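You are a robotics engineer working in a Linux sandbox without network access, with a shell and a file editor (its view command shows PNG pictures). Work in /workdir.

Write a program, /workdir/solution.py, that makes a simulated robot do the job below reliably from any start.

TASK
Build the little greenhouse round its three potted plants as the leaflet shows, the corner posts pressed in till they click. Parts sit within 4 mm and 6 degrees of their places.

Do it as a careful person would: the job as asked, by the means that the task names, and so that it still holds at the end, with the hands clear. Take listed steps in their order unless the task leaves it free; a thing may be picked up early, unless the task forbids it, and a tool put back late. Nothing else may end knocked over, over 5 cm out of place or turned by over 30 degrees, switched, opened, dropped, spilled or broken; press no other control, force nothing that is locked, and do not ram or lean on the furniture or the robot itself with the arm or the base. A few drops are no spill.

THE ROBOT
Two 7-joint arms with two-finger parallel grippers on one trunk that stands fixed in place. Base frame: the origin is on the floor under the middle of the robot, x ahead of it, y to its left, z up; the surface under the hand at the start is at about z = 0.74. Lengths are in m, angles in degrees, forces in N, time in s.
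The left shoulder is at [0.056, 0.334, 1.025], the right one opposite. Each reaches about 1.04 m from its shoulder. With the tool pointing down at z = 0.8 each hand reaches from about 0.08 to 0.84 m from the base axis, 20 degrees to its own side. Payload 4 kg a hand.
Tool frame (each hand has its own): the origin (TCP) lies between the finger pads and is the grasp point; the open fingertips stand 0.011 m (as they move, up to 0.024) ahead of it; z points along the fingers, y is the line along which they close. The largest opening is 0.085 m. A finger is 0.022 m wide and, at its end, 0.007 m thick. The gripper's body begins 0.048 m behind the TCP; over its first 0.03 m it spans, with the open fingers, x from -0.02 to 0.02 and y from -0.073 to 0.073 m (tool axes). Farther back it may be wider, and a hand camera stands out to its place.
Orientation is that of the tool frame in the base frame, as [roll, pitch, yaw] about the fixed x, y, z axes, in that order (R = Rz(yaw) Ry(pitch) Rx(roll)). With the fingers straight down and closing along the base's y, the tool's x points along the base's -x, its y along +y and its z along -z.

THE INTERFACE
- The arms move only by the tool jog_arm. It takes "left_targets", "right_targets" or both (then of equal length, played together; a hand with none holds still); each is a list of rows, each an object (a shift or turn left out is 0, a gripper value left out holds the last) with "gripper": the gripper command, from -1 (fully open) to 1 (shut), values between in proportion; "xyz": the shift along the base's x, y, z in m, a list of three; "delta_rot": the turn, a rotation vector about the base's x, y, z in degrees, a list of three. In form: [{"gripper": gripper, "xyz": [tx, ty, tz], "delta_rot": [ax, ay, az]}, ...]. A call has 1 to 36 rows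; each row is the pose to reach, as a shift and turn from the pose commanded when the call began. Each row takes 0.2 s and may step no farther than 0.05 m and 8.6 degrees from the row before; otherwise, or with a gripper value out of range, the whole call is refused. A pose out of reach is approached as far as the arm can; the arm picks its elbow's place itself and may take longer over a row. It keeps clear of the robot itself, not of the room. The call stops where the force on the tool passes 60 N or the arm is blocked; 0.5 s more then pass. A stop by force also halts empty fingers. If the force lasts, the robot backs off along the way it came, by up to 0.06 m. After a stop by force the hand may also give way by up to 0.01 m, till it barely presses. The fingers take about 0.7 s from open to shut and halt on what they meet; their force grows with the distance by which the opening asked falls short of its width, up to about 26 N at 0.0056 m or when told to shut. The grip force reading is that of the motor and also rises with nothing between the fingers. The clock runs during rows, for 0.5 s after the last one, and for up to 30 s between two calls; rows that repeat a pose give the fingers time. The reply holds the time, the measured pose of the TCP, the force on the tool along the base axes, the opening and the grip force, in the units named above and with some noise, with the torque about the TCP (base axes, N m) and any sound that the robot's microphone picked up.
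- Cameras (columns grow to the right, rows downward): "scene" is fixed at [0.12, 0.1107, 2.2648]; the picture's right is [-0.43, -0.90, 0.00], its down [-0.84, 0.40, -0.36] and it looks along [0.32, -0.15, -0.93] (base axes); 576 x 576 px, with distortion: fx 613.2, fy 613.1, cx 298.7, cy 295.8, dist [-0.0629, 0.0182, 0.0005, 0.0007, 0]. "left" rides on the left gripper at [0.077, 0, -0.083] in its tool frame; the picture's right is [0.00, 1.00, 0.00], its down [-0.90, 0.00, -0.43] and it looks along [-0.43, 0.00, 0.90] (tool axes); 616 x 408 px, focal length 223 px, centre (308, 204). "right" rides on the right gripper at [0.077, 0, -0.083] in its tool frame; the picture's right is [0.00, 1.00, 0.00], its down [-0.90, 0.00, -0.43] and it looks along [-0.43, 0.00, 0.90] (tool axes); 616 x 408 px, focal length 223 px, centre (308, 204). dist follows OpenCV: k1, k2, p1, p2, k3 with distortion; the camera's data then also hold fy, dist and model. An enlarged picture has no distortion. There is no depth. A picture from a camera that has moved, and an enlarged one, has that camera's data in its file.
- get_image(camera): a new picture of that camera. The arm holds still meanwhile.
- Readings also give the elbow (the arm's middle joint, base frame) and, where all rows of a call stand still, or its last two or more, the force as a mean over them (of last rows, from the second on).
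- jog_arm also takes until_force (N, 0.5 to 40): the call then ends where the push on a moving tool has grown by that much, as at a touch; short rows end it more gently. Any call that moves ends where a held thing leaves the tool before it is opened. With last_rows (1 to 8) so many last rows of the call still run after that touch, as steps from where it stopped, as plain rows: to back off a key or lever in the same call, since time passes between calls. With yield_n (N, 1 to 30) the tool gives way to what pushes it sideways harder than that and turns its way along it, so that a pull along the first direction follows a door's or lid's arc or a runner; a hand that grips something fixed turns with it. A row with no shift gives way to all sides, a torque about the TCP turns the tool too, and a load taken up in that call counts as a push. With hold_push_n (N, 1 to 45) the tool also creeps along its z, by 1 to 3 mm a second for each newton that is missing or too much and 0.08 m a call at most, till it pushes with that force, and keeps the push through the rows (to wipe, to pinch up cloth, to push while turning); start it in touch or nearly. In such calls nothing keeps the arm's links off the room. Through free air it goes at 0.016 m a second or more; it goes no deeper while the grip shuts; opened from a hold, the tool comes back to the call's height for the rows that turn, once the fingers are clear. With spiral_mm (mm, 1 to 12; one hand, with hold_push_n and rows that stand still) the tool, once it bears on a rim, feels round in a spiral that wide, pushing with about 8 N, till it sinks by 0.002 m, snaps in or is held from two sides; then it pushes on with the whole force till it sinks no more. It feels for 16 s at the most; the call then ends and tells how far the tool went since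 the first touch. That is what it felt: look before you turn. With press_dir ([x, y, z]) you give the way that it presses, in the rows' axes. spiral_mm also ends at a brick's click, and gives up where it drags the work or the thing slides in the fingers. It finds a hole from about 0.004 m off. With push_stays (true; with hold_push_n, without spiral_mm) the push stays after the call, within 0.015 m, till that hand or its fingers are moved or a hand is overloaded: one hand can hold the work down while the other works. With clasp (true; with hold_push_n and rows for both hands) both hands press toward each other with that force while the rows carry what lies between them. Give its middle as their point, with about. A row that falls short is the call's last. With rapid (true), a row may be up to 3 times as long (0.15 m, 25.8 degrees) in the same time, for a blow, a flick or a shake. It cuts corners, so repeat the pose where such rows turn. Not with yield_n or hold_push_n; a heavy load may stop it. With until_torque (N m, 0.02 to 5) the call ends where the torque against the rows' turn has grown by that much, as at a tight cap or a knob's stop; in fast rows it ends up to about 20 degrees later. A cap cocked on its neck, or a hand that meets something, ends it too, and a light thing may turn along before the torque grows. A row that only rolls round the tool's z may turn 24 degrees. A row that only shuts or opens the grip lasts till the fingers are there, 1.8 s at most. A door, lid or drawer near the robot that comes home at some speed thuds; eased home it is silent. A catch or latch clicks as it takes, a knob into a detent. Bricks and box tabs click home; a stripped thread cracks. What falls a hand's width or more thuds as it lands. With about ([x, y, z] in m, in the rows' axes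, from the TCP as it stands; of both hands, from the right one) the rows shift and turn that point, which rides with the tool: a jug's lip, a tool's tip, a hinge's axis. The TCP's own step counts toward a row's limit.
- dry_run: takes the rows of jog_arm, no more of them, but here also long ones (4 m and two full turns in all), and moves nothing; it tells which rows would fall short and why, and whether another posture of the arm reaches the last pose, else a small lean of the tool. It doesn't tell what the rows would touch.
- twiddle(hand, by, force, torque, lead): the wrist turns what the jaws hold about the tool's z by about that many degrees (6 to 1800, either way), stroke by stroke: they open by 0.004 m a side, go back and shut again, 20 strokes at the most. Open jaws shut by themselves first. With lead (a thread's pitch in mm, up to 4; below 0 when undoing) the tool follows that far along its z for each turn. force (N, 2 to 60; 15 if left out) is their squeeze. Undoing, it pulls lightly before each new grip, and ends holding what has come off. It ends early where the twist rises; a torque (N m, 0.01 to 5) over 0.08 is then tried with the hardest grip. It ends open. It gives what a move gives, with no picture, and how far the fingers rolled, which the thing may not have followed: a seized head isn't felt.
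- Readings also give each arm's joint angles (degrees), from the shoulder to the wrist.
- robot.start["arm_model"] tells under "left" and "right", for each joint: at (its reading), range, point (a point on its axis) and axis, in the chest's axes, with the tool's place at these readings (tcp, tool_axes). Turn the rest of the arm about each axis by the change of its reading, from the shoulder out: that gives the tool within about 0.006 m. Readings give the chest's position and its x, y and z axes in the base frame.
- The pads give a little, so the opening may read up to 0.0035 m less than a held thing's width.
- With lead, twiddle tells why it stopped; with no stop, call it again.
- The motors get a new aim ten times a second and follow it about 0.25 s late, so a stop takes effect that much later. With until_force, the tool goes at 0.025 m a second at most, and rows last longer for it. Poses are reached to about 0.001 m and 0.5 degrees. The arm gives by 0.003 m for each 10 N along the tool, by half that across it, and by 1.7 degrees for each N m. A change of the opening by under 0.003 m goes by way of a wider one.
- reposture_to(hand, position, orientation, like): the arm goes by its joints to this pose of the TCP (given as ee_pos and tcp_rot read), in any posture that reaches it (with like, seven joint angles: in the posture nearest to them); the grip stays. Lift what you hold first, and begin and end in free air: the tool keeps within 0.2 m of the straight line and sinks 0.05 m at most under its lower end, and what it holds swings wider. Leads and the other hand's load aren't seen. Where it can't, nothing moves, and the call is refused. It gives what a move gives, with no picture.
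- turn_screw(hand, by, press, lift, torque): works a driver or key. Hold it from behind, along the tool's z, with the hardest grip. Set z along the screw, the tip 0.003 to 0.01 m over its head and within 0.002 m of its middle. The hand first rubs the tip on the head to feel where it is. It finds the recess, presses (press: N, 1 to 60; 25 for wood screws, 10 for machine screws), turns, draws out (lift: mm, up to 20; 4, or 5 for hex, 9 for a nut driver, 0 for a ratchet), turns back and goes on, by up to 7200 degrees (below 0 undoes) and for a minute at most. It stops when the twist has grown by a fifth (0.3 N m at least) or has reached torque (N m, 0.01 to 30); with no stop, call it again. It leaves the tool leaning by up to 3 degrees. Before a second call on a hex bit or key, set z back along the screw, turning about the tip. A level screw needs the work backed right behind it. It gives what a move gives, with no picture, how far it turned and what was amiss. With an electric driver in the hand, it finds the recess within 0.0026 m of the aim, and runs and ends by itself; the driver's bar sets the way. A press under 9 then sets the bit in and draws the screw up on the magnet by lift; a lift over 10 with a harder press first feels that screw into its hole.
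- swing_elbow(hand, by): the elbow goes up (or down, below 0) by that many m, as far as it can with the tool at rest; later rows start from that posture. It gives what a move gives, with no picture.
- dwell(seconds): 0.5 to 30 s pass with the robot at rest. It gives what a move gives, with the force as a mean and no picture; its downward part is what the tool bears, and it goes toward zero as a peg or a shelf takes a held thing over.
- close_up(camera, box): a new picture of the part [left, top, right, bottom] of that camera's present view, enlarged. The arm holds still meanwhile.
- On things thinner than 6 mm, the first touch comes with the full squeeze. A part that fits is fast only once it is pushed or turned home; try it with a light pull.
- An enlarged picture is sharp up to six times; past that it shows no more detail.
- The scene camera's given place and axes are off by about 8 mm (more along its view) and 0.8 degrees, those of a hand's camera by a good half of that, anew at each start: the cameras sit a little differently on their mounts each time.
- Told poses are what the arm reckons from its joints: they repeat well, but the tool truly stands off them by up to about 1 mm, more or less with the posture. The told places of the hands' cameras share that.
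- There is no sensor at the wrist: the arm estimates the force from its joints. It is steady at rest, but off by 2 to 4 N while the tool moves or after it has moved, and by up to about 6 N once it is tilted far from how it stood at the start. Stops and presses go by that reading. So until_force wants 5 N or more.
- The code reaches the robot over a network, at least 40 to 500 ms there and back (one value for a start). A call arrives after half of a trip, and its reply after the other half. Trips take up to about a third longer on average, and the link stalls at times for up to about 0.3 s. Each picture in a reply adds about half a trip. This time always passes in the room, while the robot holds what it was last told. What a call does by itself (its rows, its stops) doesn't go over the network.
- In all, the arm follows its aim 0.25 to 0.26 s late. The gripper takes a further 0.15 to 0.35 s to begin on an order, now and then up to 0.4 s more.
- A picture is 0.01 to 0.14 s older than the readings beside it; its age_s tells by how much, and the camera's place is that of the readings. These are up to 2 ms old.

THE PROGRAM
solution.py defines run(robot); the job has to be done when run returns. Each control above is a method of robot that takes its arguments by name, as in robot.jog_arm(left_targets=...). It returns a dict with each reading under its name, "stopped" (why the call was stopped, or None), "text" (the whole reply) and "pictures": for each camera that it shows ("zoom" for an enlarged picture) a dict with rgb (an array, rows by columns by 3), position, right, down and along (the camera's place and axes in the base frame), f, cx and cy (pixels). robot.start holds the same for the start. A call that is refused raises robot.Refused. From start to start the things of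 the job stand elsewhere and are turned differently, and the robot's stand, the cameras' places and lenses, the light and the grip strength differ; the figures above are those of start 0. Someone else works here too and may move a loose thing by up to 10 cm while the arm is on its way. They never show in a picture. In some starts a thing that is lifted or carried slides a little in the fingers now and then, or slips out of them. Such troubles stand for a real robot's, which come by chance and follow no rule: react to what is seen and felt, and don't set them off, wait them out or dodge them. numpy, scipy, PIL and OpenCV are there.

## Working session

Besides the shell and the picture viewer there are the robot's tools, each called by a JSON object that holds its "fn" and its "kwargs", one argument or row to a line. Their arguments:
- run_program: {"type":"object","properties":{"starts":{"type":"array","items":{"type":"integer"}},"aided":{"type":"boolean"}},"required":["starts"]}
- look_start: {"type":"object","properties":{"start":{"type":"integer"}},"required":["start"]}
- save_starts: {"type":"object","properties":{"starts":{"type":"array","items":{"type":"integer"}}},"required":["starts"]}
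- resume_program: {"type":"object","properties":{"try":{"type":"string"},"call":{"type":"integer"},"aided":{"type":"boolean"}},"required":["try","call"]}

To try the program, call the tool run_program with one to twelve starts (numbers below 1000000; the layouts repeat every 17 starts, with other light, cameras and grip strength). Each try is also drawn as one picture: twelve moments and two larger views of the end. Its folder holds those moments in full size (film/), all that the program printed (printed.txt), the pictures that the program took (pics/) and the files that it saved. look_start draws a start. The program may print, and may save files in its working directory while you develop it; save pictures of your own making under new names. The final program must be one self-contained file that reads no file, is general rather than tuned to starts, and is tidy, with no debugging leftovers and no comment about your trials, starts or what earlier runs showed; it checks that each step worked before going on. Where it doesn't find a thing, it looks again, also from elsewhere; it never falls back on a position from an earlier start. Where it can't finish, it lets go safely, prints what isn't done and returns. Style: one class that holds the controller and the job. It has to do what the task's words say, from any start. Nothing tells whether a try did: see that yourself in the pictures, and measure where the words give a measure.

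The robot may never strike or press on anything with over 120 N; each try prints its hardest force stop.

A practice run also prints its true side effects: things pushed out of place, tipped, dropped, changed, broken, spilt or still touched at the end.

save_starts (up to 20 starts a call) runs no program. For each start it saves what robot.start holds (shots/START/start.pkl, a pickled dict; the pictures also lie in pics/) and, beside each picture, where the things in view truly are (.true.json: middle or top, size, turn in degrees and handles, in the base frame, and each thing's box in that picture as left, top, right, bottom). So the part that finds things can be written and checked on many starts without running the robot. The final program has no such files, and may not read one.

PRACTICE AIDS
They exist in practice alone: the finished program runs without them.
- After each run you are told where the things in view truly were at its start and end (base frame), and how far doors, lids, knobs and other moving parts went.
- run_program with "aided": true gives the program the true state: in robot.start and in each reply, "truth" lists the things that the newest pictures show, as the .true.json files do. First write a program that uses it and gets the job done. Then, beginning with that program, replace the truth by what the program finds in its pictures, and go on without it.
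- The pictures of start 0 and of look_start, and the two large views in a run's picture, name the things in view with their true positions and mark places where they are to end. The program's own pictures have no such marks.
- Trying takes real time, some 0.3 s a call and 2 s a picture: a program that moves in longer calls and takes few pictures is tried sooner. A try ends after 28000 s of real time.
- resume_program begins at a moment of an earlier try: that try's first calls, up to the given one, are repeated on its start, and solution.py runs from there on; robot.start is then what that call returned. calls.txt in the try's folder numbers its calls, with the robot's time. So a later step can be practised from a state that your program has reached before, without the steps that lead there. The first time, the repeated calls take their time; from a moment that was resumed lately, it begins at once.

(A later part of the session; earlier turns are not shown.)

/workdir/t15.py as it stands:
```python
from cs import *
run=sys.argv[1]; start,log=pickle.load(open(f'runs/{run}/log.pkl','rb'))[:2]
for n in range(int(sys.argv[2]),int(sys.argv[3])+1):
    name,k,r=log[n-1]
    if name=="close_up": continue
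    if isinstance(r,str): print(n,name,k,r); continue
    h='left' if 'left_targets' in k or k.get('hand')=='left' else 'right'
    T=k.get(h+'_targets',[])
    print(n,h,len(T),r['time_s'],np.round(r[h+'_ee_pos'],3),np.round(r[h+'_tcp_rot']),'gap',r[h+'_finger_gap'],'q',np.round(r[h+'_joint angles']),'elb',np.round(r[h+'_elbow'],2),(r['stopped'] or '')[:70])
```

{"fn": "run_program", "kwargs": {
  "starts": [208,209,210,211,212,213,214,215,216,217,218,219],
  "aided": true
}}

```text
start 208: the program ran to its end; ended at 908 s after 578 calls; force stops 0; side effects: none; picture: runs/017_start208/film.png
truly, at the start (base frame, m): potted ruby houseleek middle [0.443, -0.279, 0.782], turned 128.0 degrees; potted white ghost plant middle [0.474, 0.0, 0.774], turned 48.0 degrees; potted golden sedum middle [0.474, -0.094, 0.774], turned 6.0 degrees; long wall pane middle [0.629, 0.28, 0.795], turned -90.0 degrees; long wall pane middle [0.679, 0.28, 0.795], turned -90.0 degrees; short wall pane middle [0.579, 0.35, 0.795], turned -90.0 degrees; short wall pane middle [0.579, 0.21, 0.795], turned -90.0 degrees; roof frame middle [0.672, -0.366, 0.771], turned 85.0 degrees; roof pane middle [0.515, 0.28, 0.766], turned -90.0 degrees; roof pane middle [0.56, -0.305, 0.766], turned -90.0 degrees; ridge cap middle [0.452, 0.28, 0.765], turned -90.0 degrees; corner post middle [0.733, 0.37, 0.809], turned -90.0 degrees; corner post middle [0.733, 0.31, 0.809], turned -90.0 degrees; corner post middle [0.733, 0.25, 0.809], turned -90.0 degrees; corner post middle [0.733, 0.19, 0.809], turned -90.0 degrees; slate base middle [0.625, -0.015, 0.756], turned -90.0 degrees
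truly, at the end (base frame, m): potted ruby houseleek middle [0.625, 0.045, 0.795], turned -172.0 degrees; potted white ghost plant middle [0.625, -0.015, 0.796], turned -12.0 degrees; potted golden sedum middle [0.625, -0.075, 0.796], turned -53.0 degrees; long wall pane middle [0.633, 0.269, 0.777], turned -90.0 degrees; long wall pane middle [0.68, -0.014, 0.808], turned 90.0 degrees; short wall pane middle [0.625, 0.085, 0.808], turned 0.0 degrees; short wall pane middle [0.625, -0.115, 0.808], turned 0.0 degrees; roof frame middle [0.672, -0.366, 0.771], turned 85.0 degrees; roof pane middle [0.515, 0.28, 0.766], turned -90.0 degrees; roof pane middle [0.56, -0.305, 0.766], turned -90.0 degrees; ridge cap middle [0.452, 0.28, 0.765], turned -90.0 degrees; corner post middle [0.57, -0.115, 0.806], turned -90.0 degrees; corner post middle [0.68, 0.085, 0.806], turned -90.0 degrees; corner post middle [0.57, 0.085, 0.806], turned -90.0 degrees; corner post middle [0.68, -0.115, 0.806], turned -90.0 degrees; greenhouse pane board middle [0.595, 0.28, 0.755], turned -90.0 degrees
near wall pane LOST 5

start 209: the program ran to its end; ended at 1065 s after 683 calls; force stops 0; side effects: none; picture: runs/017_start209/film.png
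truly, at the start (base frame, m): potted ruby houseleek middle [0.395, -0.315, 0.782], turned 17.0 degrees; potted white ghost plant middle [0.707, 0.084, 0.774], turned -55.0 degrees; potted golden sedum middle [0.416, 0.095, 0.774], turned -33.0 degrees; long wall pane middle [0.579, 0.38, 0.795], turned -90.0 degrees; long wall pane middle [0.629, 0.38, 0.795], turned -90.0 degrees; short wall pane middle [0.529, 0.45, 0.795], turned -90.0 degrees; short wall pane middle [0.529, 0.31, 0.795], turned -90.0 degrees; roof frame middle [0.635, -0.205, 0.771], turned -90.0 degrees; roof pane middle [0.465, 0.38, 0.766], turned -90.0 degrees; roof pane middle [0.514, -0.348, 0.759], turned 97.0 degrees; ridge cap middle [0.402, 0.38, 0.765], turned -90.0 degrees; corner post middle [0.683, 0.47, 0.809], turned -90.0 degrees; corner post middle [0.683, 0.41, 0.809], turned -90.0 degrees; corner post middle [0.683, 0.35, 0.809], turned -90.0 degrees; corner post middle [0.683, 0.29, 0.809], turned -90.0 degrees; greenhouse roof board middle [0.545, -0.205, 0.748], turned -90.0 degrees
truly, at the end (base frame, m): potted ruby houseleek middle [0.575, 0.145, 0.795], turned 107.0 degrees; potted white ghost plant middle [0.575, 0.085, 0.796], turned -55.0 degrees; potted golden sedum middle [0.575, 0.025, 0.796], turned -93.0 degrees; long wall pane middle [0.631, 0.085, 0.808], turned -90.0 degrees; long wall pane middle [0.52, 0.086, 0.808], turned -90.0 degrees; short wall pane middle [0.575, 0.185, 0.808], turned 0.0 degrees; short wall pane middle [0.576, -0.015, 0.808], turned 0.0 degrees; roof frame middle [0.575, 0.085, 0.879], turned 90.0 degrees; roof pane middle [0.537, 0.085, 0.887], turned -90.0 degrees; roof pane middle [0.613, 0.084, 0.887], turned -90.0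 degrees; ridge cap middle [0.43, 0.252, 0.76], turned -83.0 degrees; corner post middle [0.52, 0.185, 0.806], turned -90.0 degrees; corner post middle [0.63, -0.015, 0.806], turned -90.0 degrees; corner post middle [0.52, -0.015, 0.806], turned -90.0 degrees; corner post middle [0.63, 0.185, 0.806], turned -90.0 degrees; slate base middle [0.575, 0.085, 0.756], turned -90.0 degrees
roof frame ok 1
ridge cap LOST 5

start 210: the program ran to its end; ended at 662 s after 416 calls; force stops 0; side effects: none; picture: runs/017_start210/film.png
truly, at the start (base frame, m): potted ruby houseleek middle [0.445, -0.296, 0.782], turned -118.0 degrees; potted white ghost plant middle [0.457, 0.005, 0.774], turned 49.0 degrees; potted golden sedum middle [0.473, 0.135, 0.774], turned -119.0 degrees; long wall pane middle [0.628, 0.389, 0.795], turned -92.0 degrees; long wall pane middle [0.677, 0.387, 0.795], turned -92.0 degrees; short wall pane middle [0.58, 0.461, 0.795], turned -92.0 degrees; short wall pane middle [0.575, 0.321, 0.795], turned -92.0 degrees; roof frame middle [0.734, -0.283, 0.771], turned 159.0 degrees; roof pane middle [0.514, 0.393, 0.766], turned -92.0 degrees; roof pane middle [0.56, -0.205, 0.766], turned -90.0 degrees; ridge cap middle [0.451, 0.395, 0.765], turned -92.0 degrees; corner post middle [0.735, 0.475, 0.809], turned -92.0 degrees; corner post middle [0.733, 0.415, 0.809], turned -92.0 degrees; corner post middle [0.73, 0.355, 0.809], turned -92.0 degrees; corner post middle [0.728, 0.295, 0.809], turned -92.0 degrees; greenhouse pane board middle [0.594, 0.39, 0.755], turned -92.0 degrees
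truly, at the end (base frame, m): potted ruby houseleek middle [0.625, 0.145, 0.795], turned -58.0 degrees; potted white ghost plant middle [0.625, 0.086, 0.796], turned -10.0 degrees; potted golden sedum middle [0.625, 0.025, 0.796], turned -58.0 degrees; long wall pane middle [0.628, 0.389, 0.795], turned -92.0 degrees; long wall pane middle [0.677, 0.387, 0.795], turned -92.0 degrees; short wall pane middle [0.58, 0.461, 0.795], turned -92.0 degrees; short wall pane middle [0.575, 0.321, 0.795], turned -92.0 degrees; roof frame middle [0.734, -0.283, 0.771], turned 159.0 degrees; roof pane middle [0.514, 0.393, 0.766], turned -92.0 degrees; roof pane middle [0.56, -0.205, 0.766], turned -90.0 degrees; ridge cap middle [0.451, 0.395, 0.765], turned -92.0 degrees; corner post middle [0.68, 0.185, 0.806], turned -89.0 degrees; corner post middle [0.806, 0.408, 0.752], turned -179.0 degrees; corner post middle [0.57, -0.015, 0.806], turned -90.0 degrees; corner post middle [0.68, -0.015, 0.806], turned -90.0 degrees; greenhouse pane board middle [0.594, 0.39, 0.755], turned -92.0 degrees
near left post LOST 5

start 211: the program ran to its end; ended at 1112 s after 594 calls; force stops 0; side effects: none; picture: runs/017_start211/film.png
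truly, at the start (base frame, m): potted ruby houseleek middle [0.434, -0.336, 0.782], turned -23.0 degrees; potted white ghost plant middle [0.694, -0.202, 0.783], turned 91.0 degrees; potted golden sedum middle [0.462, -0.086, 0.774], turned 149.0 degrees; long wall pane middle [0.629, 0.28, 0.795], turned -90.0 degrees; long wall pane middle [0.679, 0.28, 0.795], turned -90.0 degrees; short wall pane middle [0.579, 0.35, 0.795], turned -90.0 degrees; short wall pane middle [0.579, 0.21, 0.795], turned -90.0 degrees; roof frame middle [0.744, -0.375, 0.771], turned 176.0 degrees; roof pane middle [0.515, 0.28, 0.766], turned -90.0 degrees; roof pane middle [0.567, -0.254, 0.765], turned 94.0 degrees; ridge cap middle [0.452, 0.28, 0.765], turned -90.0 degrees; corner post middle [0.733, 0.37, 0.809], turned -90.0 degrees; corner post middle [0.733, 0.31, 0.809], turned -90.0 degrees; corner post middle [0.733, 0.25, 0.809], turned -90.0 degrees; corner post middle [0.733, 0.19, 0.809], turned -90.0 degrees; greenhouse roof board middle [0.595, -0.305, 0.748], turned -90.0 degrees
truly, at the end (base frame, m): potted ruby houseleek middle [0.625, 0.045, 0.795], turned -118.0 degrees; potted white ghost plant middle [0.626, -0.016, 0.796], turned 151.0 degrees; potted golden sedum middle [0.625, -0.075, 0.796], turned 89.0 degrees; long wall pane middle [0.57, -0.015, 0.808], turned 90.0 degrees; long wall pane middle [0.68, -0.016, 0.808], turned 90.0 degrees; short wall pane middle [0.625, -0.115, 0.808], turned 180.0 degrees; short wall pane middle [0.626, 0.085, 0.808], turned 0.0 degrees; roof frame middle [0.625, -0.015, 0.879], turned -90.0 degrees; roof pane middle [0.587, -0.015, 0.887], turned -90.0 degrees; roof pane middle [0.663, -0.014, 0.887], turned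 90.0 degrees; ridge cap middle [0.452, 0.28, 0.765], turned -90.0 degrees; corner post middle [0.57, -0.115, 0.806], turned -90.0 degrees; corner post middle [0.68, 0.085, 0.806], turned -90.0 degrees; corner post middle [0.57, 0.085, 0.806], turned -90.0 degrees; corner post middle [0.68, -0.115, 0.806], turned -90.0 degrees; slate base middle [0.625, -0.015, 0.756], turned -90.0 degrees
far right post ok 1
near roof pane ok 3

start 212: the program ran to its end; ended at 848 s after 531 calls; force stops 0; side effects: none; picture: runs/017_start212/film.png
truly, at the start (base frame, m): potted ruby houseleek middle [0.502, -0.345, 0.782], turned -66.0 degrees; potted white ghost plant middle [0.506, -0.027, 0.774], turned 95.0 degrees; potted golden sedum middle [0.526, -0.233, 0.783], turned -5.0 degrees; long wall pane middle [0.679, 0.28, 0.795], turned -90.0 degrees; long wall pane middle [0.729, 0.28, 0.795], turned -90.0 degrees; short wall pane middle [0.629, 0.35, 0.795], turned -90.0 degrees; short wall pane middle [0.629, 0.21, 0.795], turned -90.0 degrees; roof frame middle [0.735, -0.305, 0.771], turned -90.0 degrees; roof pane middle [0.545, 0.23, 0.765], turned 88.0 degrees; roof pane middle [0.61, -0.305, 0.766], turned -90.0 degrees; ridge cap middle [0.468, 0.259, 0.754], turned -95.0 degrees; corner post middle [0.783, 0.37, 0.809], turned -90.0 degrees; corner post middle [0.783, 0.31, 0.809], turned -90.0 degrees; corner post middle [0.783, 0.25, 0.809], turned -90.0 degrees; corner post middle [0.783, 0.19, 0.809], turned -90.0 degrees; greenhouse roof board middle [0.645, -0.305, 0.748], turned -90.0 degrees
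truly, at the end (base frame, m): potted ruby houseleek middle [0.675, 0.045, 0.795], turned -5.0 degrees; potted white ghost plant middle [0.676, -0.015, 0.796], turned 35.0 degrees; potted golden sedum middle [0.675, -0.075, 0.796], turned -34.0 degrees; long wall pane middle [0.73, -0.015, 0.808], turned -90.0 degrees; long wall pane middle [0.518, -0.007, 0.753], turned -18.0 degrees; short wall pane middle [0.675, 0.085, 0.808], turned 0.0 degrees; short wall pane middle [0.674, -0.116, 0.808], turned -180.0 degrees; roof frame middle [0.735, -0.305, 0.771], turned -90.0 degrees; roof pane middle [0.545, 0.23, 0.765], turned 88.0 degrees; roof pane middle [0.61, -0.305, 0.766], turned -90.0 degrees; ridge cap middle [0.468, 0.259, 0.754], turned -95.0 degrees; corner post middle [0.62, -0.115, 0.806], turned -90.0 degrees; corner post middle [0.73, 0.085, 0.806], turned -90.0 degrees; corner post middle [0.62, 0.085, 0.806], turned -90.0 degrees; corner post middle [0.73, -0.115, 0.806], turned -90.0 degrees; slate base middle [0.675, -0.015, 0.756], turned -90.0 degrees
near wall pane LOST 5

start 213: the program ran to its end; ended at 1322 s after 888 calls; force stops 0; side effects: none; picture: runs/017_start213/film.png
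truly, at the start (base frame, m): potted ruby houseleek middle [0.478, -0.119, 0.773], turned -173.0 degrees; potted white ghost plant middle [0.471, -0.391, 0.783], turned 117.0 degrees; potted golden sedum middle [0.436, -0.301, 0.783], turned -2.0 degrees; long wall pane middle [0.627, 0.282, 0.795], turned -91.0 degrees; long wall pane middle [0.677, 0.281, 0.795], turned -91.0 degrees; short wall pane middle [0.579, 0.353, 0.795], turned -91.0 degrees; short wall pane middle [0.576, 0.213, 0.795], turned -91.0 degrees; roof frame middle [0.704, -0.314, 0.771], turned 94.0 degrees; roof pane middle [0.461, 0.044, 0.749], turned -72.0 degrees; roof pane middle [0.56, -0.305, 0.766], turned -90.0 degrees; ridge cap middle [0.516, 0.387, 0.759], turned 93.0 degrees; corner post middle [0.733, 0.37, 0.809], turned -91.0 degrees; corner post middle [0.732, 0.31, 0.809], turned -91.0 degrees; corner post middle [0.731, 0.25, 0.809], turned -91.0 degrees; corner post middle [0.729, 0.19, 0.809], turned -91.0 degrees; greenhouse roof board middle [0.595, -0.305, 0.748], turned -90.0 degrees
truly, at the end (base frame, m): potted ruby houseleek middle [0.625, 0.044, 0.795], turned -172.0 degrees; potted white ghost plant middle [0.624, -0.014, 0.796], turned 116.0 degrees; potted golden sedum middle [0.624, -0.075, 0.796], turned 118.0 degrees; long wall pane middle [0.68, -0.016, 0.808], turned 90.0 degrees; long wall pane middle [0.57, -0.015, 0.808], turned 90.0 degrees; short wall pane middle [0.625, -0.115, 0.808], turned 180.0 degrees; short wall pane middle [0.626, 0.085, 0.808], turned 0.0 degrees; roof frame middle [0.625, -0.015, 0.879], turned -90.0 degrees; roof pane middle [0.587, -0.015, 0.887], turned 90.0 degrees; roof pane middle [0.663, -0.015, 0.887],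 turned -90.0 degrees; ridge cap middle [0.517, 0.233, 0.766], turned 118.0 degrees; corner post middle [0.68, 0.085, 0.806], turned -90.0 degrees; corner post middle [0.57, 0.085, 0.806], turned -90.0 degrees; corner post middle [0.57, -0.115, 0.806], turned -90.0 degrees; corner post middle [0.68, -0.115, 0.806], turned -90.0 degrees; greenhouse pane board middle [0.593, 0.282, 0.755], turned -91.0 degrees
far roof pane ok 3
ridge cap LOST 5

start 214: the program ran to its end; ended at 1077 s after 654 calls; force stops 0; side effects: none; picture: runs/017_start214/film.png
truly, at the start (base frame, m): potted ruby houseleek middle [0.485, -0.389, 0.762], turned 167.0 degrees; potted white ghost plant middle [0.759, -0.013, 0.774], turned -166.0 degrees; potted golden sedum middle [0.659, -0.141, 0.783], turned -75.0 degrees; long wall pane middle [0.629, 0.38, 0.795], turned -90.0 degrees; long wall pane middle [0.679, 0.38, 0.795], turned -90.0 degrees; short wall pane middle [0.579, 0.45, 0.795], turned -90.0 degrees; short wall pane middle [0.579, 0.31, 0.795], turned -90.0 degrees; roof frame middle [0.752, -0.281, 0.771], turned -162.0 degrees; roof pane middle [0.515, 0.38, 0.766], turned -90.0 degrees; roof pane middle [0.499, -0.19, 0.758], turned -88.0 degrees; ridge cap middle [0.422, 0.253, 0.751], turned -77.0 degrees; corner post middle [0.733, 0.47, 0.809], turned -90.0 degrees; corner post middle [0.733, 0.41, 0.809], turned -90.0 degrees; corner post middle [0.733, 0.35, 0.809], turned -90.0 degrees; corner post middle [0.733, 0.29, 0.809], turned -90.0 degrees; greenhouse pane board middle [0.595, 0.38, 0.755], turned -90.0 degrees
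truly, at the end (base frame, m): potted ruby houseleek middle [0.625, 0.145, 0.795], turned -147.0 degrees; potted white ghost plant middle [0.625, 0.086, 0.796], turned -107.0 degrees; potted golden sedum middle [0.625, 0.024, 0.796], turned -16.0 degrees; long wall pane middle [0.679, 0.085, 0.808], turned 90.0 degrees; long wall pane middle [0.57, 0.086, 0.808], turned -90.0 degrees; short wall pane middle [0.625, -0.016, 0.808], turned 0.0 degrees; short wall pane middle [0.625, 0.185, 0.808], turned 0.0 degrees; roof frame middle [0.745, -0.086, 0.771], turned -98.0 degrees; roof pane middle [0.516, 0.38, 0.766], turned -90.0 degrees; roof pane middle [0.499, -0.19, 0.758], turned -88.0 degrees; ridge cap middle [0.422, 0.253, 0.751], turned -77.0 degrees; corner post middle [0.57, -0.015, 0.806], turned 90.0 degrees; corner post middle [0.57, 0.185, 0.806], turned -90.0 degrees; corner post middle [0.68, -0.015, 0.806], turned -90.0 degrees; corner post middle [0.68, 0.185, 0.806], turned -90.0 degrees; greenhouse leaflet middle [0.906, 0.085, 0.873], turned -90.0 degrees
near right post ok 1
roof frame LOST 5

start 215: the program ran to its end; ended at 1001 s after 485 calls; force stops 0; side effects: none; picture: runs/017_start215/film.png
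truly, at the start (base frame, m): potted ruby houseleek middle [0.431, -0.379, 0.762], turned -4.0 degrees; potted white ghost plant middle [0.429, 0.024, 0.774], turned -146.0 degrees; potted golden sedum middle [0.385, -0.234, 0.783], turned 43.0 degrees; long wall pane middle [0.579, 0.38, 0.795], turned -90.0 degrees; long wall pane middle [0.629, 0.38, 0.795], turned -90.0 degrees; short wall pane middle [0.529, 0.45, 0.795], turned -90.0 degrees; short wall pane middle [0.529, 0.31, 0.795], turned -90.0 degrees; roof frame middle [0.626, -0.263, 0.771], turned 97.0 degrees; roof pane middle [0.465, 0.38, 0.766], turned -90.0 degrees; roof pane middle [0.51, -0.205, 0.766], turned -90.0 degrees; ridge cap middle [0.402, 0.38, 0.765], turned -90.0 degrees; corner post middle [0.683, 0.47, 0.809], turned -90.0 degrees; corner post middle [0.683, 0.41, 0.809], turned -90.0 degrees; corner post middle [0.683, 0.35, 0.809], turned -90.0 degrees; corner post middle [0.683, 0.29, 0.809], turned -90.0 degrees; greenhouse roof board middle [0.545, -0.205, 0.748], turned -90.0 degrees
truly, at the end (base frame, m): potted ruby houseleek middle [0.575, 0.145, 0.795], turned 102.0 degrees; potted white ghost plant middle [0.575, 0.085, 0.796], turned -87.0 degrees; potted golden sedum middle [0.576, 0.025, 0.796], turned 162.0 degrees; long wall pane middle [0.579, 0.38, 0.795], turned -90.0 degrees; long wall pane middle [0.629, 0.38, 0.795], turned -90.0 degrees; short wall pane middle [0.529, 0.45, 0.795], turned -90.0 degrees; short wall pane middle [0.529, 0.31, 0.795], turned -90.0 degrees; roof frame middle [0.626, -0.263, 0.771], turned 97.0 degrees; roof pane middle [0.465, 0.38, 0.766], turned -90.0 degrees; roof pane middle [0.51, -0.205, 0.766], turned -90.0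 degrees; ridge cap middle [0.402, 0.38, 0.765], turned -90.0 degrees; corner post middle [0.52, -0.015, 0.806], turned -90.0 degrees; corner post middle [0.63, -0.015, 0.806], turned -90.0 degrees; corner post middle [0.63, 0.185, 0.806], turned -90.0 degrees; corner post middle [0.665, 0.117, 0.749], turned 6.0 degrees; slate base middle [0.575, 0.085, 0.756], turned -90.0 degrees
far right post ok 1
near left post LOST 5

start 216: the program ran to its end; ended at 616 s after 363 calls; force stops 0; side effects: house pane4 on the floor; picture: runs/017_start216/film.png
truly, at the start (base frame, m): potted ruby houseleek middle [0.46, -0.173, 0.773], turned 148.0 degrees; potted white ghost plant middle [0.52, -0.302, 0.783], turned 54.0 degrees; potted golden sedum middle [0.576, -0.489, 0.762], turned 173.0 degrees; long wall pane middle [0.679, 0.28, 0.795], turned -90.0 degrees; long wall pane middle [0.729, 0.28, 0.795], turned -90.0 degrees; short wall pane middle [0.629, 0.35, 0.795], turned -90.0 degrees; short wall pane middle [0.629, 0.21, 0.795], turned -90.0 degrees; roof frame middle [0.747, -0.362, 0.771], turned 98.0 degrees; roof pane middle [0.565, 0.28, 0.766], turned -90.0 degrees; roof pane middle [0.61, -0.305, 0.766], turned -90.0 degrees; ridge cap middle [0.464, 0.348, 0.754], turned -88.0 degrees; corner post middle [0.783, 0.37, 0.809], turned -90.0 degrees; corner post middle [0.783, 0.31, 0.809], turned -90.0 degrees; corner post middle [0.783, 0.25, 0.809], turned -90.0 degrees; corner post middle [0.783, 0.19, 0.809], turned -90.0 degrees; slate base middle [0.675, -0.015, 0.756], turned -90.0 degrees
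truly, at the end (base frame, m): potted ruby houseleek middle [0.675, 0.045, 0.795], turned 148.0 degrees; potted white ghost plant middle [0.674, -0.016, 0.796], turned 96.0 degrees; potted golden sedum middle [0.675, -0.075, 0.796], turned -19.0 degrees; long wall pane middle [0.679, 0.28, 0.795], turned -90.0 degrees; long wall pane middle [0.729, 0.28, 0.795], turned -90.0 degrees; short wall pane middle [0.675, -0.115, 0.808], turned 0.0 degrees; short wall pane middle [0.334, 0.016, 0.001], turned -53.0 degrees; roof frame middle [0.747, -0.362, 0.771], turned 98.0 degrees; roof pane middle [0.565, 0.28, 0.766], turned -90.0 degrees; roof pane middle [0.61, -0.305, 0.766], turned -90.0 degrees; ridge cap middle [0.464, 0.348, 0.754], turned -88.0 degrees; corner post middle [0.73, 0.085, 0.806], turned -90.0 degrees; corner post middle [0.62, -0.115, 0.806], turned -90.0 degrees; corner post middle [0.62, 0.085, 0.806], turned -90.0 degrees; corner post middle [0.73, -0.115, 0.806], turned -90.0 degrees; slate base middle [0.675, -0.015, 0.756], turned -90.0 degrees
right wall pane ok 1

start 217: the program ran to its end; ended at 965 s after 580 calls; force stops 0; side effects: none; picture: runs/017_start217/film.png
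truly, at the start (base frame, m): potted ruby houseleek middle [0.395, -0.374, 0.782], turned 140.0 degrees; potted white ghost plant middle [0.425, -0.068, 0.774], turned -116.0 degrees; potted golden sedum middle [0.492, -0.408, 0.774], turned -2.0 degrees; long wall pane middle [0.579, 0.33, 0.795], turned -90.0 degrees; long wall pane middle [0.629, 0.33, 0.795], turned -90.0 degrees; short wall pane middle [0.529, 0.4, 0.795], turned -90.0 degrees; short wall pane middle [0.529, 0.26, 0.795], turned -90.0 degrees; roof frame middle [0.635, -0.255, 0.771], turned -90.0 degrees; roof pane middle [0.465, 0.33, 0.766], turned -90.0 degrees; roof pane middle [0.441, -0.236, 0.758], turned 175.0 degrees; ridge cap middle [0.403, 0.106, 0.754], turned -62.0 degrees; corner post middle [0.683, 0.42, 0.809], turned -90.0 degrees; corner post middle [0.683, 0.36, 0.809], turned -90.0 degrees; corner post middle [0.683, 0.3, 0.809], turned -90.0 degrees; corner post middle [0.683, 0.24, 0.809], turned -90.0 degrees; greenhouse roof board middle [0.545, -0.255, 0.748], turned -90.0 degrees
truly, at the end (base frame, m): potted ruby houseleek middle [0.575, 0.095, 0.795], turned -125.0 degrees; potted white ghost plant middle [0.575, 0.035, 0.796], turned -56.0 degrees; potted golden sedum middle [0.575, -0.026, 0.796], turned 117.0 degrees; long wall pane middle [0.619, 0.343, 0.77], turned -21.0 degrees; long wall pane middle [0.63, 0.034, 0.808], turned 90.0 degrees; short wall pane middle [0.576, 0.135, 0.808], turned 180.0 degrees; short wall pane middle [0.575, -0.066, 0.808], turned -180.0 degrees; roof frame middle [0.635, -0.255, 0.771], turned -90.0 degrees; roof pane middle [0.464, 0.33, 0.766], turned -90.0 degrees; roof pane middle [0.441, -0.236, 0.758], turned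 175.0 degrees; ridge cap middle [0.403, 0.106, 0.754], turned -62.0 degrees; corner post middle [0.63, -0.065, 0.806], turned -90.0 degrees; corner post middle [0.52, -0.065, 0.806], turned -91.0 degrees; corner post middle [0.63, 0.135, 0.806], turned -89.0 degrees; corner post middle [0.52, 0.135, 0.806], turned -90.0 degrees; greenhouse pane board middle [0.544, 0.33, 0.755], turned -90.0 degrees
near wall pane LOST 5

start 218: the program ran to its end; ended at 684 s after 461 calls; force stops 0; side effects: none; picture: runs/017_start218/film.png
truly, at the start (base frame, m): potted ruby houseleek middle [0.465, -0.379, 0.773], turned -62.0 degrees; potted white ghost plant middle [0.449, 0.205, 0.774], turned 138.0 degrees; potted golden sedum middle [0.483, 0.074, 0.774], turned -26.0 degrees; long wall pane middle [0.629, 0.43, 0.795], turned -90.0 degrees; long wall pane middle [0.679, 0.43, 0.795], turned -90.0 degrees; short wall pane middle [0.579, 0.5, 0.795], turned -90.0 degrees; short wall pane middle [0.579, 0.36, 0.795], turned -90.0 degrees; roof frame middle [0.758, -0.207, 0.771], turned -161.0 degrees; roof pane middle [0.515, 0.43, 0.766], turned -90.0 degrees; roof pane middle [0.516, -0.076, 0.764], turned 171.0 degrees; ridge cap middle [0.452, 0.43, 0.765], turned -90.0 degrees; corner post middle [0.733, 0.52, 0.809], turned -90.0 degrees; corner post middle [0.733, 0.46, 0.809], turned -90.0 degrees; corner post middle [0.733, 0.4, 0.809], turned -90.0 degrees; corner post middle [0.733, 0.34, 0.809], turned -90.0 degrees; greenhouse pane board middle [0.595, 0.43, 0.755], turned -90.0 degrees
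truly, at the end (base frame, m): potted ruby houseleek middle [0.624, 0.195, 0.795], turned 21.0 degrees; potted white ghost plant middle [0.626, 0.135, 0.796], turned -162.0 degrees; potted golden sedum middle [0.625, 0.075, 0.796], turned 33.0 degrees; long wall pane middle [0.629, 0.43, 0.795], turned -90.0 degrees; long wall pane middle [0.68, 0.43, 0.795], turned -90.0 degrees; short wall pane middle [0.572, 0.397, 0.772], turned -87.0 degrees; short wall pane middle [0.624, 0.035, 0.808], turned 180.0 degrees; roof frame middle [0.758, -0.207, 0.771], turned -161.0 degrees; roof pane middle [0.515, 0.43, 0.766], turned -90.0 degrees; roof pane middle [0.516, -0.076, 0.764], turned 171.0 degrees; ridge cap middle [0.452, 0.43, 0.765], turned -90.0 degrees; corner post middle [0.57, 0.035, 0.806], turned -90.0 degrees; corner post middle [0.68, 0.035, 0.806], turned -90.0 degrees; corner post middle [0.68, 0.235, 0.806], turned -90.0 degrees; corner post middle [0.57, 0.235, 0.806], turned -90.0 degrees; greenhouse pane board middle [0.595, 0.43, 0.755], turned -90.0 degrees
left wall pane LOST 5

start 219: the program ran to its end; ended at 516 s after 318 calls; force stops 0; side effects: none; picture: runs/017_start219/film.png
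truly, at the start (base frame, m): potted ruby houseleek middle [0.524, -0.389, 0.773], turned 114.0 degrees; potted white ghost plant middle [0.464, 0.127, 0.774], turned 85.0 degrees; potted golden sedum middle [0.541, -0.289, 0.783], turned -114.0 degrees; long wall pane middle [0.679, 0.38, 0.795], turned -90.0 degrees; long wall pane middle [0.729, 0.38, 0.795], turned -90.0 degrees; short wall pane middle [0.629, 0.45, 0.795], turned -90.0 degrees; short wall pane middle [0.629, 0.31, 0.795], turned -90.0 degrees; roof frame middle [0.735, -0.205, 0.771], turned -90.0 degrees; roof pane middle [0.565, 0.38, 0.766], turned -90.0 degrees; roof pane middle [0.619, -0.278, 0.766], turned 93.0 degrees; ridge cap middle [0.502, 0.38, 0.765], turned -90.0 degrees; corner post middle [0.783, 0.47, 0.809], turned -90.0 degrees; corner post middle [0.783, 0.41, 0.809], turned -90.0 degrees; corner post middle [0.783, 0.35, 0.809], turned -90.0 degrees; corner post middle [0.783, 0.29, 0.809], turned -90.0 degrees; greenhouse roof board middle [0.645, -0.205, 0.748], turned -90.0 degrees
truly, at the end (base frame, m): potted ruby houseleek middle [0.675, 0.145, 0.795], turned -157.0 degrees; potted white ghost plant middle [0.675, 0.085, 0.796], turned 115.0 degrees; potted golden sedum middle [0.675, 0.025, 0.796], turned -25.0 degrees; long wall pane middle [0.682, 0.38, 0.795], turned -90.0 degrees; long wall pane middle [0.732, 0.38, 0.795], turned -90.0 degrees; short wall pane middle [0.72, 0.308, 0.797], turned 0.0 degrees; short wall pane middle [0.675, -0.015, 0.808], turned 180.0 degrees; roof frame middle [0.735, -0.205, 0.771], turned -90.0 degrees; roof pane middle [0.565, 0.38, 0.766], turned -90.0 degrees; roof pane middle [0.619, -0.278, 0.766], turned 93.0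 degrees; ridge cap middle [0.502, 0.38, 0.765], turned -90.0 degrees; corner post middle [0.62, 0.185, 0.806], turned -90.0 degrees; corner post middle [0.62, -0.015, 0.806], turned -90.0 degrees; corner post middle [0.73, 0.185, 0.806], turned -90.0 degrees; corner post middle [0.73, -0.015, 0.806], turned -90.0 degrees; slate base middle [0.675, 0.085, 0.756], turned -90.0 degrees
right wall pane ok 1
```

```bash
cd /workdir; for s in 208 209 210 211 212 213 214 215 217 218; do echo == $s; sed -n '/DROP/,$p' runs/017_start$s/dev.txt | grep "DROP\|TILTED\|SETBACK\|RESULT\|examine\|leant\|blocked" | sed 's/^#[0-9]* t=[0-9]* //' | awk '{k=substr($0,1,14)} c[k]++<2 || /DROP|RESULT/' | cut -c1-200; done
```

```text
== 208
== 209
DROP at row 11 of 38
SETBACK it slipped out of the fingers
TILTED [] FOUND []
RESULT roof frame True 1
survey examine cap [(1, 98, 45), (94, 44, 19), (49, 61, 24), (46, 49, 26), (99, 49, 19)] err [-0.4 -0.5 -0.5] yaw 0.1 tilt 0.8/0
DROP at row 9 of 16
SETBACK it slipped out of the fingers
TILTED [('roof pane', [0.537, 0.085, 0.887], 25), ('roof pane', [0.613, 0.084, 0.887], 25), ('ridge cap', [0.43, 0.252, 0.76], 119)] FOUND [('cap', [0.423, 0.25, 0.763], 118)]
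survey examine cap [(118, 85, 43), (148, 49, 15), (167, 54, 17), (67, 51, 18), (23, 58, 23)] err [-0.8 -0.5 -1.7] yaw -0.1 tilt 118.1/119
SETBACK no hand can take it to its place
TILTED [('roof pane', [0.537, 0.085, 0.887], 25), ('roof pane', [0.613, 0.084, 0.887], 25), ('ridge cap', [0.43, 0.252, 0.76], 119)] FOUND [('cap', [0.423, 0.25, 0.763], 118)]
SETBACK no hand can take it to its place
RESULT ridge cap False 5
== 210
DROP at row 6 of 16
SETBACK it slipped out of the fingers
TILTED [('corner pos', [0.806, 0.408, 0.752], 94)] FOUND [('post', [0.827, 0.409, 0.751], 94)]
survey examine post [(94, 83, 33), (93, 19, 12), (86, 49, 21), (86, 48, 21)] err [0.6 0.4 0.3] yaw 6.5 tilt 94.1/94
SETBACK no hand can take it to its place
TILTED [('corner pos', [0.806, 0.408, 0.752], 94)] FOUND [('post', [0.826, 0.409, 0.751], 94)]
survey examine post [(94, 84, 34), (94, 21, 12), (86, 51, 22), (86, 50, 22)] err [0.7 0.3 0.2] yaw 7.1 tilt 94.2/94
SETBACK no hand can take it to its place
RESULT near left post False 5
== 211
DROP at row 15 of 16
SETBACK it slipped out of the fingers
TILTED [] FOUND []
RESULT far right post True 1
DROP at row 6 of 17
SETBACK it slipped out of the fingers
  #490 t=945.2 jog_arm ['the right upper arm leant on something, up to 85 N', 'hardest press of base, trunk or arm so far: 81 N', 'stopped in row 22 (right hand): the arm was blocked (upper arm on som
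SETBACK the right arm was stopped on its way
  #526 t=996.5 jog_arm ['the right upper arm leant on something, up to 26 N', 'hardest press of base, trunk or arm so far: 81 N', 'stopped in row 21 (right hand): the arm was blocked (upper arm on som
SETBACK the right arm was stopped on its way
  #527 t=998.6 jog_arm ['the right upper arm leant on something, up to 24 N', 'hardest press of base, trunk or arm so far: 81 N']
  #528 t=999.7 jog_arm ['the right upper arm leant on something, up to 25 N', 'hardest press of base, trunk or arm so far: 81 N']
  #530 t=1001.5 jog_arm ['the right upper arm leant on something, up to 25 N', 'hardest press of base, trunk or arm so far: 81 N']
  #532 t=1004.4 jog_arm ['the right upper arm leant on something, up to 30 N', 'hardest press of base, trunk or arm so far: 81 N']
  #533 t=1005.5 jog_arm ['the right upper arm leant on something, up to 10 N', 'hardest press of base, trunk or arm so far: 81 N']
  #535 t=1007.2 jog_arm ['the right upper arm leant on something, up to 9 N', 'hardest press of base, trunk or arm so far: 81 N']
  #537 t=1010.4 jog_arm ['the right upper arm leant on something, up to 22 N', 'hardest press of base, trunk or arm so far: 81 N']
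  #538 t=1017.7 reposture_to ['the right upper arm leant on something, up to 26 N', 'hardest press of base, trunk or arm so far: 81 N']
  #539 t=1019.8 jog_arm ['the right upper arm leant on something, up to 17 N', 'hardest press of base, trunk or arm so far: 81 N']
  #540 t=1020.9 jog_arm ['the right upper arm leant on something, up to 14 N', 'hardest press of base, trunk or arm so far: 81 N']
  #542 t=1022.5 jog_arm ['the right upper arm leant on something, up to 13 N', 'hardest press of base, trunk or arm so far: 81 N']
  #544 t=1024.3 jog_arm ['the right upper arm leant on something, up to 18 N', 'hardest press of base, trunk or arm so far: 81 N']
  #545 t=1028.9 reposture_to ['the right upper arm leant on something, up to 18 N', 'hardest press of base, trunk or arm so far: 81 N']
TILTED [('roof pane', [0.587, -0.015, 0.887], 25)] FOUND []
RESULT near roof pane True 3
== 212
DROP at row 11 of 14
SETBACK it slipped out of the fingers
TILTED [('long wall ', [0.518, -0.007, 0.753], 92)] FOUND [('long pane', [0.517, -0.007, 0.752], 92)]
survey examine long pane [(92, 99, 55)] err [-0.8  0.4 -1. ] yaw -0.1 tilt 92.2/92
SETBACK no hand can take it to its place
TILTED [('long wall ', [0.518, -0.007, 0.753], 92)] FOUND [('long pane', [0.517, -0.007, 0.752], 92)]
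survey examine long pane [(92, 99, 55)] err [-0.7  0.3 -0.9] yaw -0.1 tilt 92.2/92
SETBACK no hand can take it to its place
RESULT near wall pane False 5
== 213
DROP at row 14 of 16
SETBACK it slipped out of the fingers
TILTED [] FOUND []
SETBACK the fingers met something on their way to it
TILTED [] FOUND []
SETBACK the fingers met something on their way to it
RESULT far roof pane True 3
SETBACK it slipped out of the fingers
TILTED [('roof pane', [0.587, -0.015, 0.887], 25)] FOUND []
survey examine cap [(5, 98, 37), (94, 40, 18), (50, 42, 23), (39, 42, 26), (100, 34, 16)] err [-0.  -0.1 -1.3] yaw -0.0 tilt 4.6/4
DROP at row 33 of 44
TILTED [('roof pane', [0.587, -0.015, 0.887], 25), ('roof pane', [0.663, -0.015, 0.887], 25), ('ridge cap', [0.517, 0.233, 0.766], 122)] FOUND [('cap', [0.509, 0.229, 0.763], 100)]
survey examine cap [(111, 59, 24), (162, 49, 17), (150, 55, 23), (50, 50, 18), (4, 47, 17)] err [-1.7 -0.3 -2.4] yaw 0.1 tilt 111.3/122
SETBACK no hand can take it to its place
SETBACK no hand can take it to its place
RESULT ridge cap False 5
== 214
DROP at row 16 of 20
SETBACK it slipped out of the fingers
TILTED [('ridge cap', [0.422, 0.253, 0.751], 49), ('corner pos', [0.582, -0.045, 0.769], 104)] FOUND [('cap', [0.426, 0.254, 0.745], 49), ('post', [0.581, -0.065, 0.765], 104)]
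survey examine post [(104, 80, 31), (103, 33, 13), (74, 41, 15), (75, 35, 15)] err [-1.1 -0.2  0.9] yaw -5.1 tilt 103.7/104
RESULT near right post True 1
DROP at row 18 of 27
SETBACK it slipped out of the fingers
TILTED [('roof frame', [0.745, -0.086, 0.771], 177), ('ridge cap', [0.422, 0.253, 0.751], 49)] FOUND [('cap', [0.427, 0.254, 0.745], 50), ('frame', [0.745, -0.086, 0.779], 178)]
survey examine frame [(177, 96, 48)] err [-1.3  0.5 -0.3] yaw -0.1 tilt 177.4/177
SETBACK no hand can take it to its place
TILTED [('roof frame', [0.745, -0.086, 0.771], 177), ('ridge cap', [0.422, 0.253, 0.751], 49)] FOUND [('frame', [0.745, -0.086, 0.779], 178), ('cap', [0.427, 0.253, 0.744], 50)]
SETBACK no hand can take it to its place
RESULT roof frame False 5
== 215
DROP at row 7 of 16
SETBACK it slipped out of the fingers
TILTED [('corner pos', [0.665, 0.117, 0.749], 90)] FOUND [('post', [0.664, 0.096, 0.749], 90)]
survey examine post [(90, 88, 39), (90, 48, 21), (90, 59, 24), (90, 56, 23)] err [ 0.2 -0.3  0.1] yaw 1.7 tilt 90.1/90
RESULT far right post True 1
SETBACK no hand can take it to its place
TILTED [('corner pos', [0.665, 0.117, 0.749], 90)] FOUND [('post', [0.664, 0.096, 0.749], 90)]
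survey examine post [(90, 91, 38), (90, 47, 17), (90, 60, 25), (90, 63, 22)] err [ 0.4 -0.3  0.3] yaw -4.1 tilt 90.2/90
SETBACK no hand can take it to its place
RESULT near left post False 5
== 217
DROP at row 11 of 38
SETBACK it slipped out of the fingers
TILTED [('long wall ', [0.619, 0.343, 0.77], 89)] FOUND [('long pane', [0.619, 0.343, 0.769], 88)]
survey examine long pane [(89, 98, 51)] err [-0.5 -0.4 -0.1] yaw -0.1 tilt 89.0/89
SETBACK no hand can take it to its place
TILTED [('long wall ', [0.619, 0.343, 0.77], 89)] FOUND [('long pane', [0.619, 0.343, 0.77], 89)]
survey examine long pane [(89, 98, 51)] err [-0.6 -0.4  0. ] yaw -0.1 tilt 88.9/89
SETBACK no hand can take it to its place
RESULT near wall pane False 5
== 218
DROP at row 12 of 26
SETBACK it slipped out of the fingers
TILTED [('short wall', [0.572, 0.397, 0.772], 90)] FOUND [('short pane', [0.57, 0.396, 0.775], 93)]
survey examine short pane [(90, 86, 45), (90, 66, 34)] err [-1.4 -0.9  0.4] yaw 0.0 tilt 90.4/90
SETBACK no hand can take it to its place
TILTED [('short wall', [0.572, 0.397, 0.772], 90)] FOUND [('short pane', [0.57, 0.396, 0.773], 91)]
survey examine short pane [(90, 80, 42), (89, 46, 33)] err [-1.2 -1.1  0.8] yaw 0.1 tilt 90.0/90
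SETBACK no hand can take it to its place
RESULT left wall pane False 5
```

```bash
cd /workdir; tail -32 runs/017_start208/dev.txt | cut -c1-230 | head -24; python3 t15.py 017_start211 462 530 | cut -c1-200; head -1 runs/017_start211/dev.txt
```

```text
    site q 0.77 [-1.1 -0.5  1.4  0.1 -0.1 -0.1]
  aim #355 n2 q 0.80 step [ 0.2  0.   0.   0.1 -0.4  0. ] err [-1.3 -1.3  0.3] yaw 0.3 tilt 0.5/0 track [0. 0. 0. 0. 0. 0.] qs [40, 39, 34, 29, 27, 27, 41]
  #360 t=584.3 jog_arm ["stopped in row 12 (left hand): the force on the tool changed by as much as was asked; the commanded pose now lies on the row's line, as far along as the tool got"]
    rest [0.8 0.3 0.1] F [0.3, 2.3, 4.0]  
  inspect #365 n1 q 0.90 step [-0.1  0.2 -0.1  0.  -0.2 -0.1] err [-0.5 -1.2  0.2] yaw 0.2 tilt 0.2/0 track [0. 0. 0. 0. 0. 0.]
#365 t=589 SETBACK no hand can take it to its place
#405 t=635 survey frame[ 672 -366  750] roof pane[514 279 757] roof pane[ 559 -306  757] cap[450 278 763] long pane[678 268 790]
TILTED [('long wall ', [0.633, 0.269, 0.777], 69)] FOUND [('long pane', [0.633, 0.268, 0.776], 107)]
  #407 t=652.9 reposture_to []
  #412 t=663.6 reposture_to []
#418 t=670 survey examine long pane [(111, 94, 52)] err [-0.6 -1.6  0.6] yaw 0.3 tilt 111.2/69
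#418 t=670 SETBACK no hand can take it to its place
  #431 t=694.0 reposture_to []
#460 t=722 survey frame[ 672 -366  750] roof pane[514 279 757] roof pane[ 559 -305  756] cap[450 278 764] long pane[675 268 794]
TILTED [('long wall ', [0.633, 0.269, 0.777], 69)] FOUND [('long pane', [0.631, 0.268, 0.777], 111)]
  #465 t=743.9 reposture_to []
#471 t=751 survey examine long pane [(111, 92, 51)] err [-0.8 -1.9  0.8] yaw 0.3 tilt 111.4/69
#471 t=751 SETBACK no hand can take it to its place
  #504 t=787.0 reposture_to []
#513 t=800 survey frame[ 672 -366  750] roof pane[514 278 757] roof pane[ 559 -306  756] cap[451 278 764] long pane[675 268 794]
TILTED [('long wall ', [0.633, 0.269, 0.777], 69)] FOUND [('long pane', [0.632, 0.268, 0.778], 111)]
  #518 t=822.5 reposture_to []
#524 t=829 survey examine long pane [(111, 91, 52)] err [-0.6 -1.8  0.9] yaw 0.3 tilt 111.5/69
#524 t=829 SETBACK no hand can take it to its place
462 left 7 905.8 [0.429 0.392 1.049] [-180.  -28.   -0.] gap 0.0852 q [ -0.  -9.  14. 121.  -7.  41.  19.] elb [-0.    0.34  1.44] 
463 left 1 906.9 [0.429 0.392 1.049] [-180.  -28.   -0.] gap 0.0852 q [ -0.  -9.  13. 121.  -7.  41.  18.] elb [-0.    0.34  1.44] 
465 left 1 908.6 [0.429 0.392 1.049] [-180.  -28.   -0.] gap 0.0852 q [ -0.  -9.  13. 121.  -7.  41.  18.] elb [-0.    0.34  1.44] 
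467 left 6 911.3 [0.586 0.271 1.058] [180. -15.   0.] gap 0.0852 q [10. 20.  4. 82. -0. 64. -6.] elb [0.2  0.31 1.42] 
468 left 1 912.4 [0.585 0.272 1.059] [180. -15.   0.] gap 0.0852 q [10. 19.  4. 82. -0. 63. -6.] elb [0.2  0.31 1.42] 
470 left 1 914.3 [0.585 0.272 1.058] [180. -15.   0.] gap 0.0852 q [10. 19.  4. 82. -0. 63. -6.] elb [0.2  0.31 1.42] 
472 right 12 918.2 [ 0.587 -0.45   1.052] [-180.  -15.    0.] gap 0.0852 q [-11.  22.   6.  80.  -8.  64.  20.] elb [ 0.21 -0.37  1.42] 
473 right 1 919.4 [ 0.588 -0.451  1.051] [-180.  -15.    0.] gap 0.0852 q [-11.  22.   6.  80.  -8.  64.  20.] elb [ 0.21 -0.36  1.42] 
475 right 1 921.0 [ 0.588 -0.451  1.051] [-180.  -15.    0.] gap 0.0852 q [-11.  22.   6.  80.  -8.  64.  20.] elb [ 0.21 -0.36  1.42] 
477 right 8 924.1 [ 0.587 -0.115  1.052] [-180.  -15.   -0.] gap 0.0852 q [ 27.  26.   3.  73.   6.  67. -27.] elb [ 0.23 -0.25  1.4 ] 
478 right 1 925.2 [ 0.587 -0.115  1.052] [-180.  -15.   -0.] gap 0.0852 q [ 27.  26.   3.  73.   5.  67. -26.] elb [ 0.23 -0.25  1.4 ] 
480 right 1 926.9 [ 0.587 -0.115  1.052] [-180.  -15.   -0.] gap 0.0852 q [ 27.  26.   3.  73.   5.  67. -26.] elb [ 0.23 -0.25  1.4 ] 
482 right 7 930.0 [ 0.446 -0.336  1.049] [-180.  -20.   -0.] gap 0.0852 q [  9.  -2.  10. 112.  -0.  50.   1.] elb [ 0.04 -0.34  1.45] 
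483 right 1 931.1 [ 0.447 -0.335  1.048] [-180.  -20.   -0.] gap 0.0852 q [  9.  -2.  10. 112.  -0.  50.   1.] elb [ 0.04 -0.34  1.45] 
485 right 1 932.8 [ 0.447 -0.335  1.048] [-180.  -20.   -0.] gap 0.0852 q [  9.  -2.  10. 112.  -0.  50.   1.] elb [ 0.04 -0.34  1.45] 
487 right 11 936.6 [ 0.498 -0.162  0.987] [180. -40. -15.] gap 0.0852 q [  43.   13.    2.  119.   58.   39. -100.] elb [ 0.13 -0.27  1.43] 
488 right 1 937.8 [ 0.498 -0.162  0.987] [180. -40. -15.] gap 0.0852 q [  43.   13.    2.  119.   58.   39. -100.] elb [ 0.13 -0.27  1.43] 
490 right 22 945.2 [ 0.542 -0.289  0.984] [178. -44.  61.] gap 0.0852 q [-64.  40. -67. 108.  -7.  34.  75.] elb [ 0.17 -0.57  1.35] stopped in row 22 (right hand): the arm was blocked (upper arm on s
491 left 7 947.5 [0.409 0.152 1.048] [180. -28.   0.] gap 0.0852 q [ 32.  -2.  -8. 116.  24.  47. -54.] elb [0.05 0.35 1.44] 
492 left 1 948.6 [0.41  0.152 1.048] [180. -28.   0.] gap 0.0852 q [ 32.  -2.  -8. 116.  24.  47. -54.] elb [0.05 0.34 1.44] 
494 left 1 950.4 [0.41  0.152 1.048] [180. -28.   0.] gap 0.0852 q [ 32.  -2.  -8. 116.  24.  47. -54.] elb [0.05 0.34 1.45] 
496 left 7 953.3 [0.409 0.442 1.049] [180. -28.  -0.] gap 0.0852 q [ 29. -14.  46. 121.   2.  42.  18.] elb [-0.03  0.38  1.43] 
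497 left 1 954.4 [0.409 0.442 1.049] [-180.  -28.   -0.] gap 0.0852 q [ 28. -14.  46. 122.   2.  42.  18.] elb [-0.03  0.38  1.43] 
499 left 1 956.1 [0.409 0.442 1.049] [-180.  -28.   -0.] gap 0.0852 q [ 28. -14.  46. 121.   2.  42.  18.] elb [-0.03  0.38  1.43] 
501 left 6 958.8 [0.566 0.322 1.058] [-180.  -15.    0.] gap 0.0852 q [ 31.  19.  42.  87. -16.  64.  12.] elb [0.18 0.26 1.42] 
502 left 1 959.9 [0.565 0.322 1.058] [-180.  -15.    0.] gap 0.0852 q [ 31.  19.  42.  88. -16.  64.  13.] elb [0.18 0.26 1.42] 
504 left 1 961.6 [0.565 0.322 1.058] [-180.  -15.    0.] gap 0.0852 q [ 31.  19.  42.  88. -16.  64.  13.] elb [0.18 0.26 1.42] 
506 right 1 963.3 [ 0.542 -0.29   1.009] [178. -44.  61.] gap 0.0852 q [-66.  37. -69. 106.  -8.  38.  74.] elb [ 0.16 -0.56  1.36] 
507 right 0 968.1 [ 0.5   -0.33   1.079] [-180.   -5.    0.] gap 0.0852 q [-1. 14. -1. 85.  0. 76.  0.] elb [ 0.16 -0.34  1.43] 
508 right 4 970.5 [ 0.568 -0.425  1.052] [180. -15.  -0.] gap 0.0852 q [-11.  18.   2.  85.  -4.  62.  14.] elb [ 0.19 -0.36  1.42] 
509 right 1 972.4 [ 0.568 -0.425  1.052] [180. -15.  -0.] gap 0.0852 q [-11.  18.   2.  85.  -4.  62.  14.] elb [ 0.19 -0.36  1.42] 
511 right 1 974.1 [ 0.568 -0.425  1.052] [180. -15.  -0.] gap 0.0852 q [-11.  18.   2.  85.  -4.  62.  14.] elb [ 0.19 -0.36  1.42] 
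513 right 8 977.2 [ 0.567 -0.066  1.051] [180. -15.  -0.] gap 0.0852 q [ 30.  27.  -3.  72.  10.  69. -35.] elb [ 0.23 -0.24  1.4 ] 
514 right 1 978.3 [ 0.567 -0.066  1.051] [-180.  -15.   -0.] gap 0.0852 q [ 30.  27.  -3.  72.  10.  68. -35.] elb [ 0.23 -0.24  1.4 ] 
516 right 1 980.0 [ 0.567 -0.066  1.051] [-180.  -15.   -0.] gap 0.0852 q [ 30.  27.  -3.  72.  10.  68. -35.] elb [ 0.23 -0.24  1.4 ] 
518 right 7 983.1 [ 0.426 -0.286  1.048] [-180.  -20.    0.] gap 0.0852 q [ 13.  -5.   3. 114.   5.  50. -12.] elb [ 0.03 -0.34  1.44] 
519 right 1 984.2 [ 0.427 -0.285  1.048] [180. -20.   0.] gap 0.0852 q [ 13.  -4.   3. 114.   5.  50. -12.] elb [ 0.03 -0.34  1.44] 
521 right 1 985.9 [ 0.427 -0.285  1.048] [180. -20.   0.] gap 0.0852 q [ 13.  -4.   3. 114.   5.  50. -12.] elb [ 0.03 -0.34  1.44] 
523 right 10 989.5 [ 0.498 -0.161  0.987] [180. -40. -15.] gap 0.0852 q [  41.   13.   -1.  118.   58.   40. -100.] elb [ 0.14 -0.27  1.43] 
524 right 1 990.5 [ 0.498 -0.162  0.987] [180. -40. -15.] gap 0.0852 q [  40.   13.   -1.  118.   58.   40. -100.] elb [ 0.14 -0.27  1.43] 
526 right 22 996.5 [ 0.538 -0.28   1.007] [-180.  -43.   58.] gap 0.0852 q [-66.  41. -75. 107.   4.  37.  60.] elb [ 0.16 -0.58  1.35] stopped in row 21 (right hand): the arm was blocked (upper arm o
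527 left 5 998.6 [0.449 0.222 1.049] [180. -28.   0.] gap 0.0852 q [ 57.  -5.  31. 117.  21.  43. -38.] elb [0.05 0.36 1.44] 
528 left 1 999.7 [0.449 0.222 1.049] [180. -28.   0.] gap 0.0852 q [ 56.  -5.  31. 117.  21.  43. -38.] elb [0.05 0.36 1.44] 
530 left 1 1001.5 [0.449 0.222 1.049] [180. -28.   0.] gap 0.0852 q [ 56.  -5.  31. 117.  21.  43. -38.] elb [0.05 0.36 1.44] 
#4 t=8 survey wall -0.6349999999999999
```

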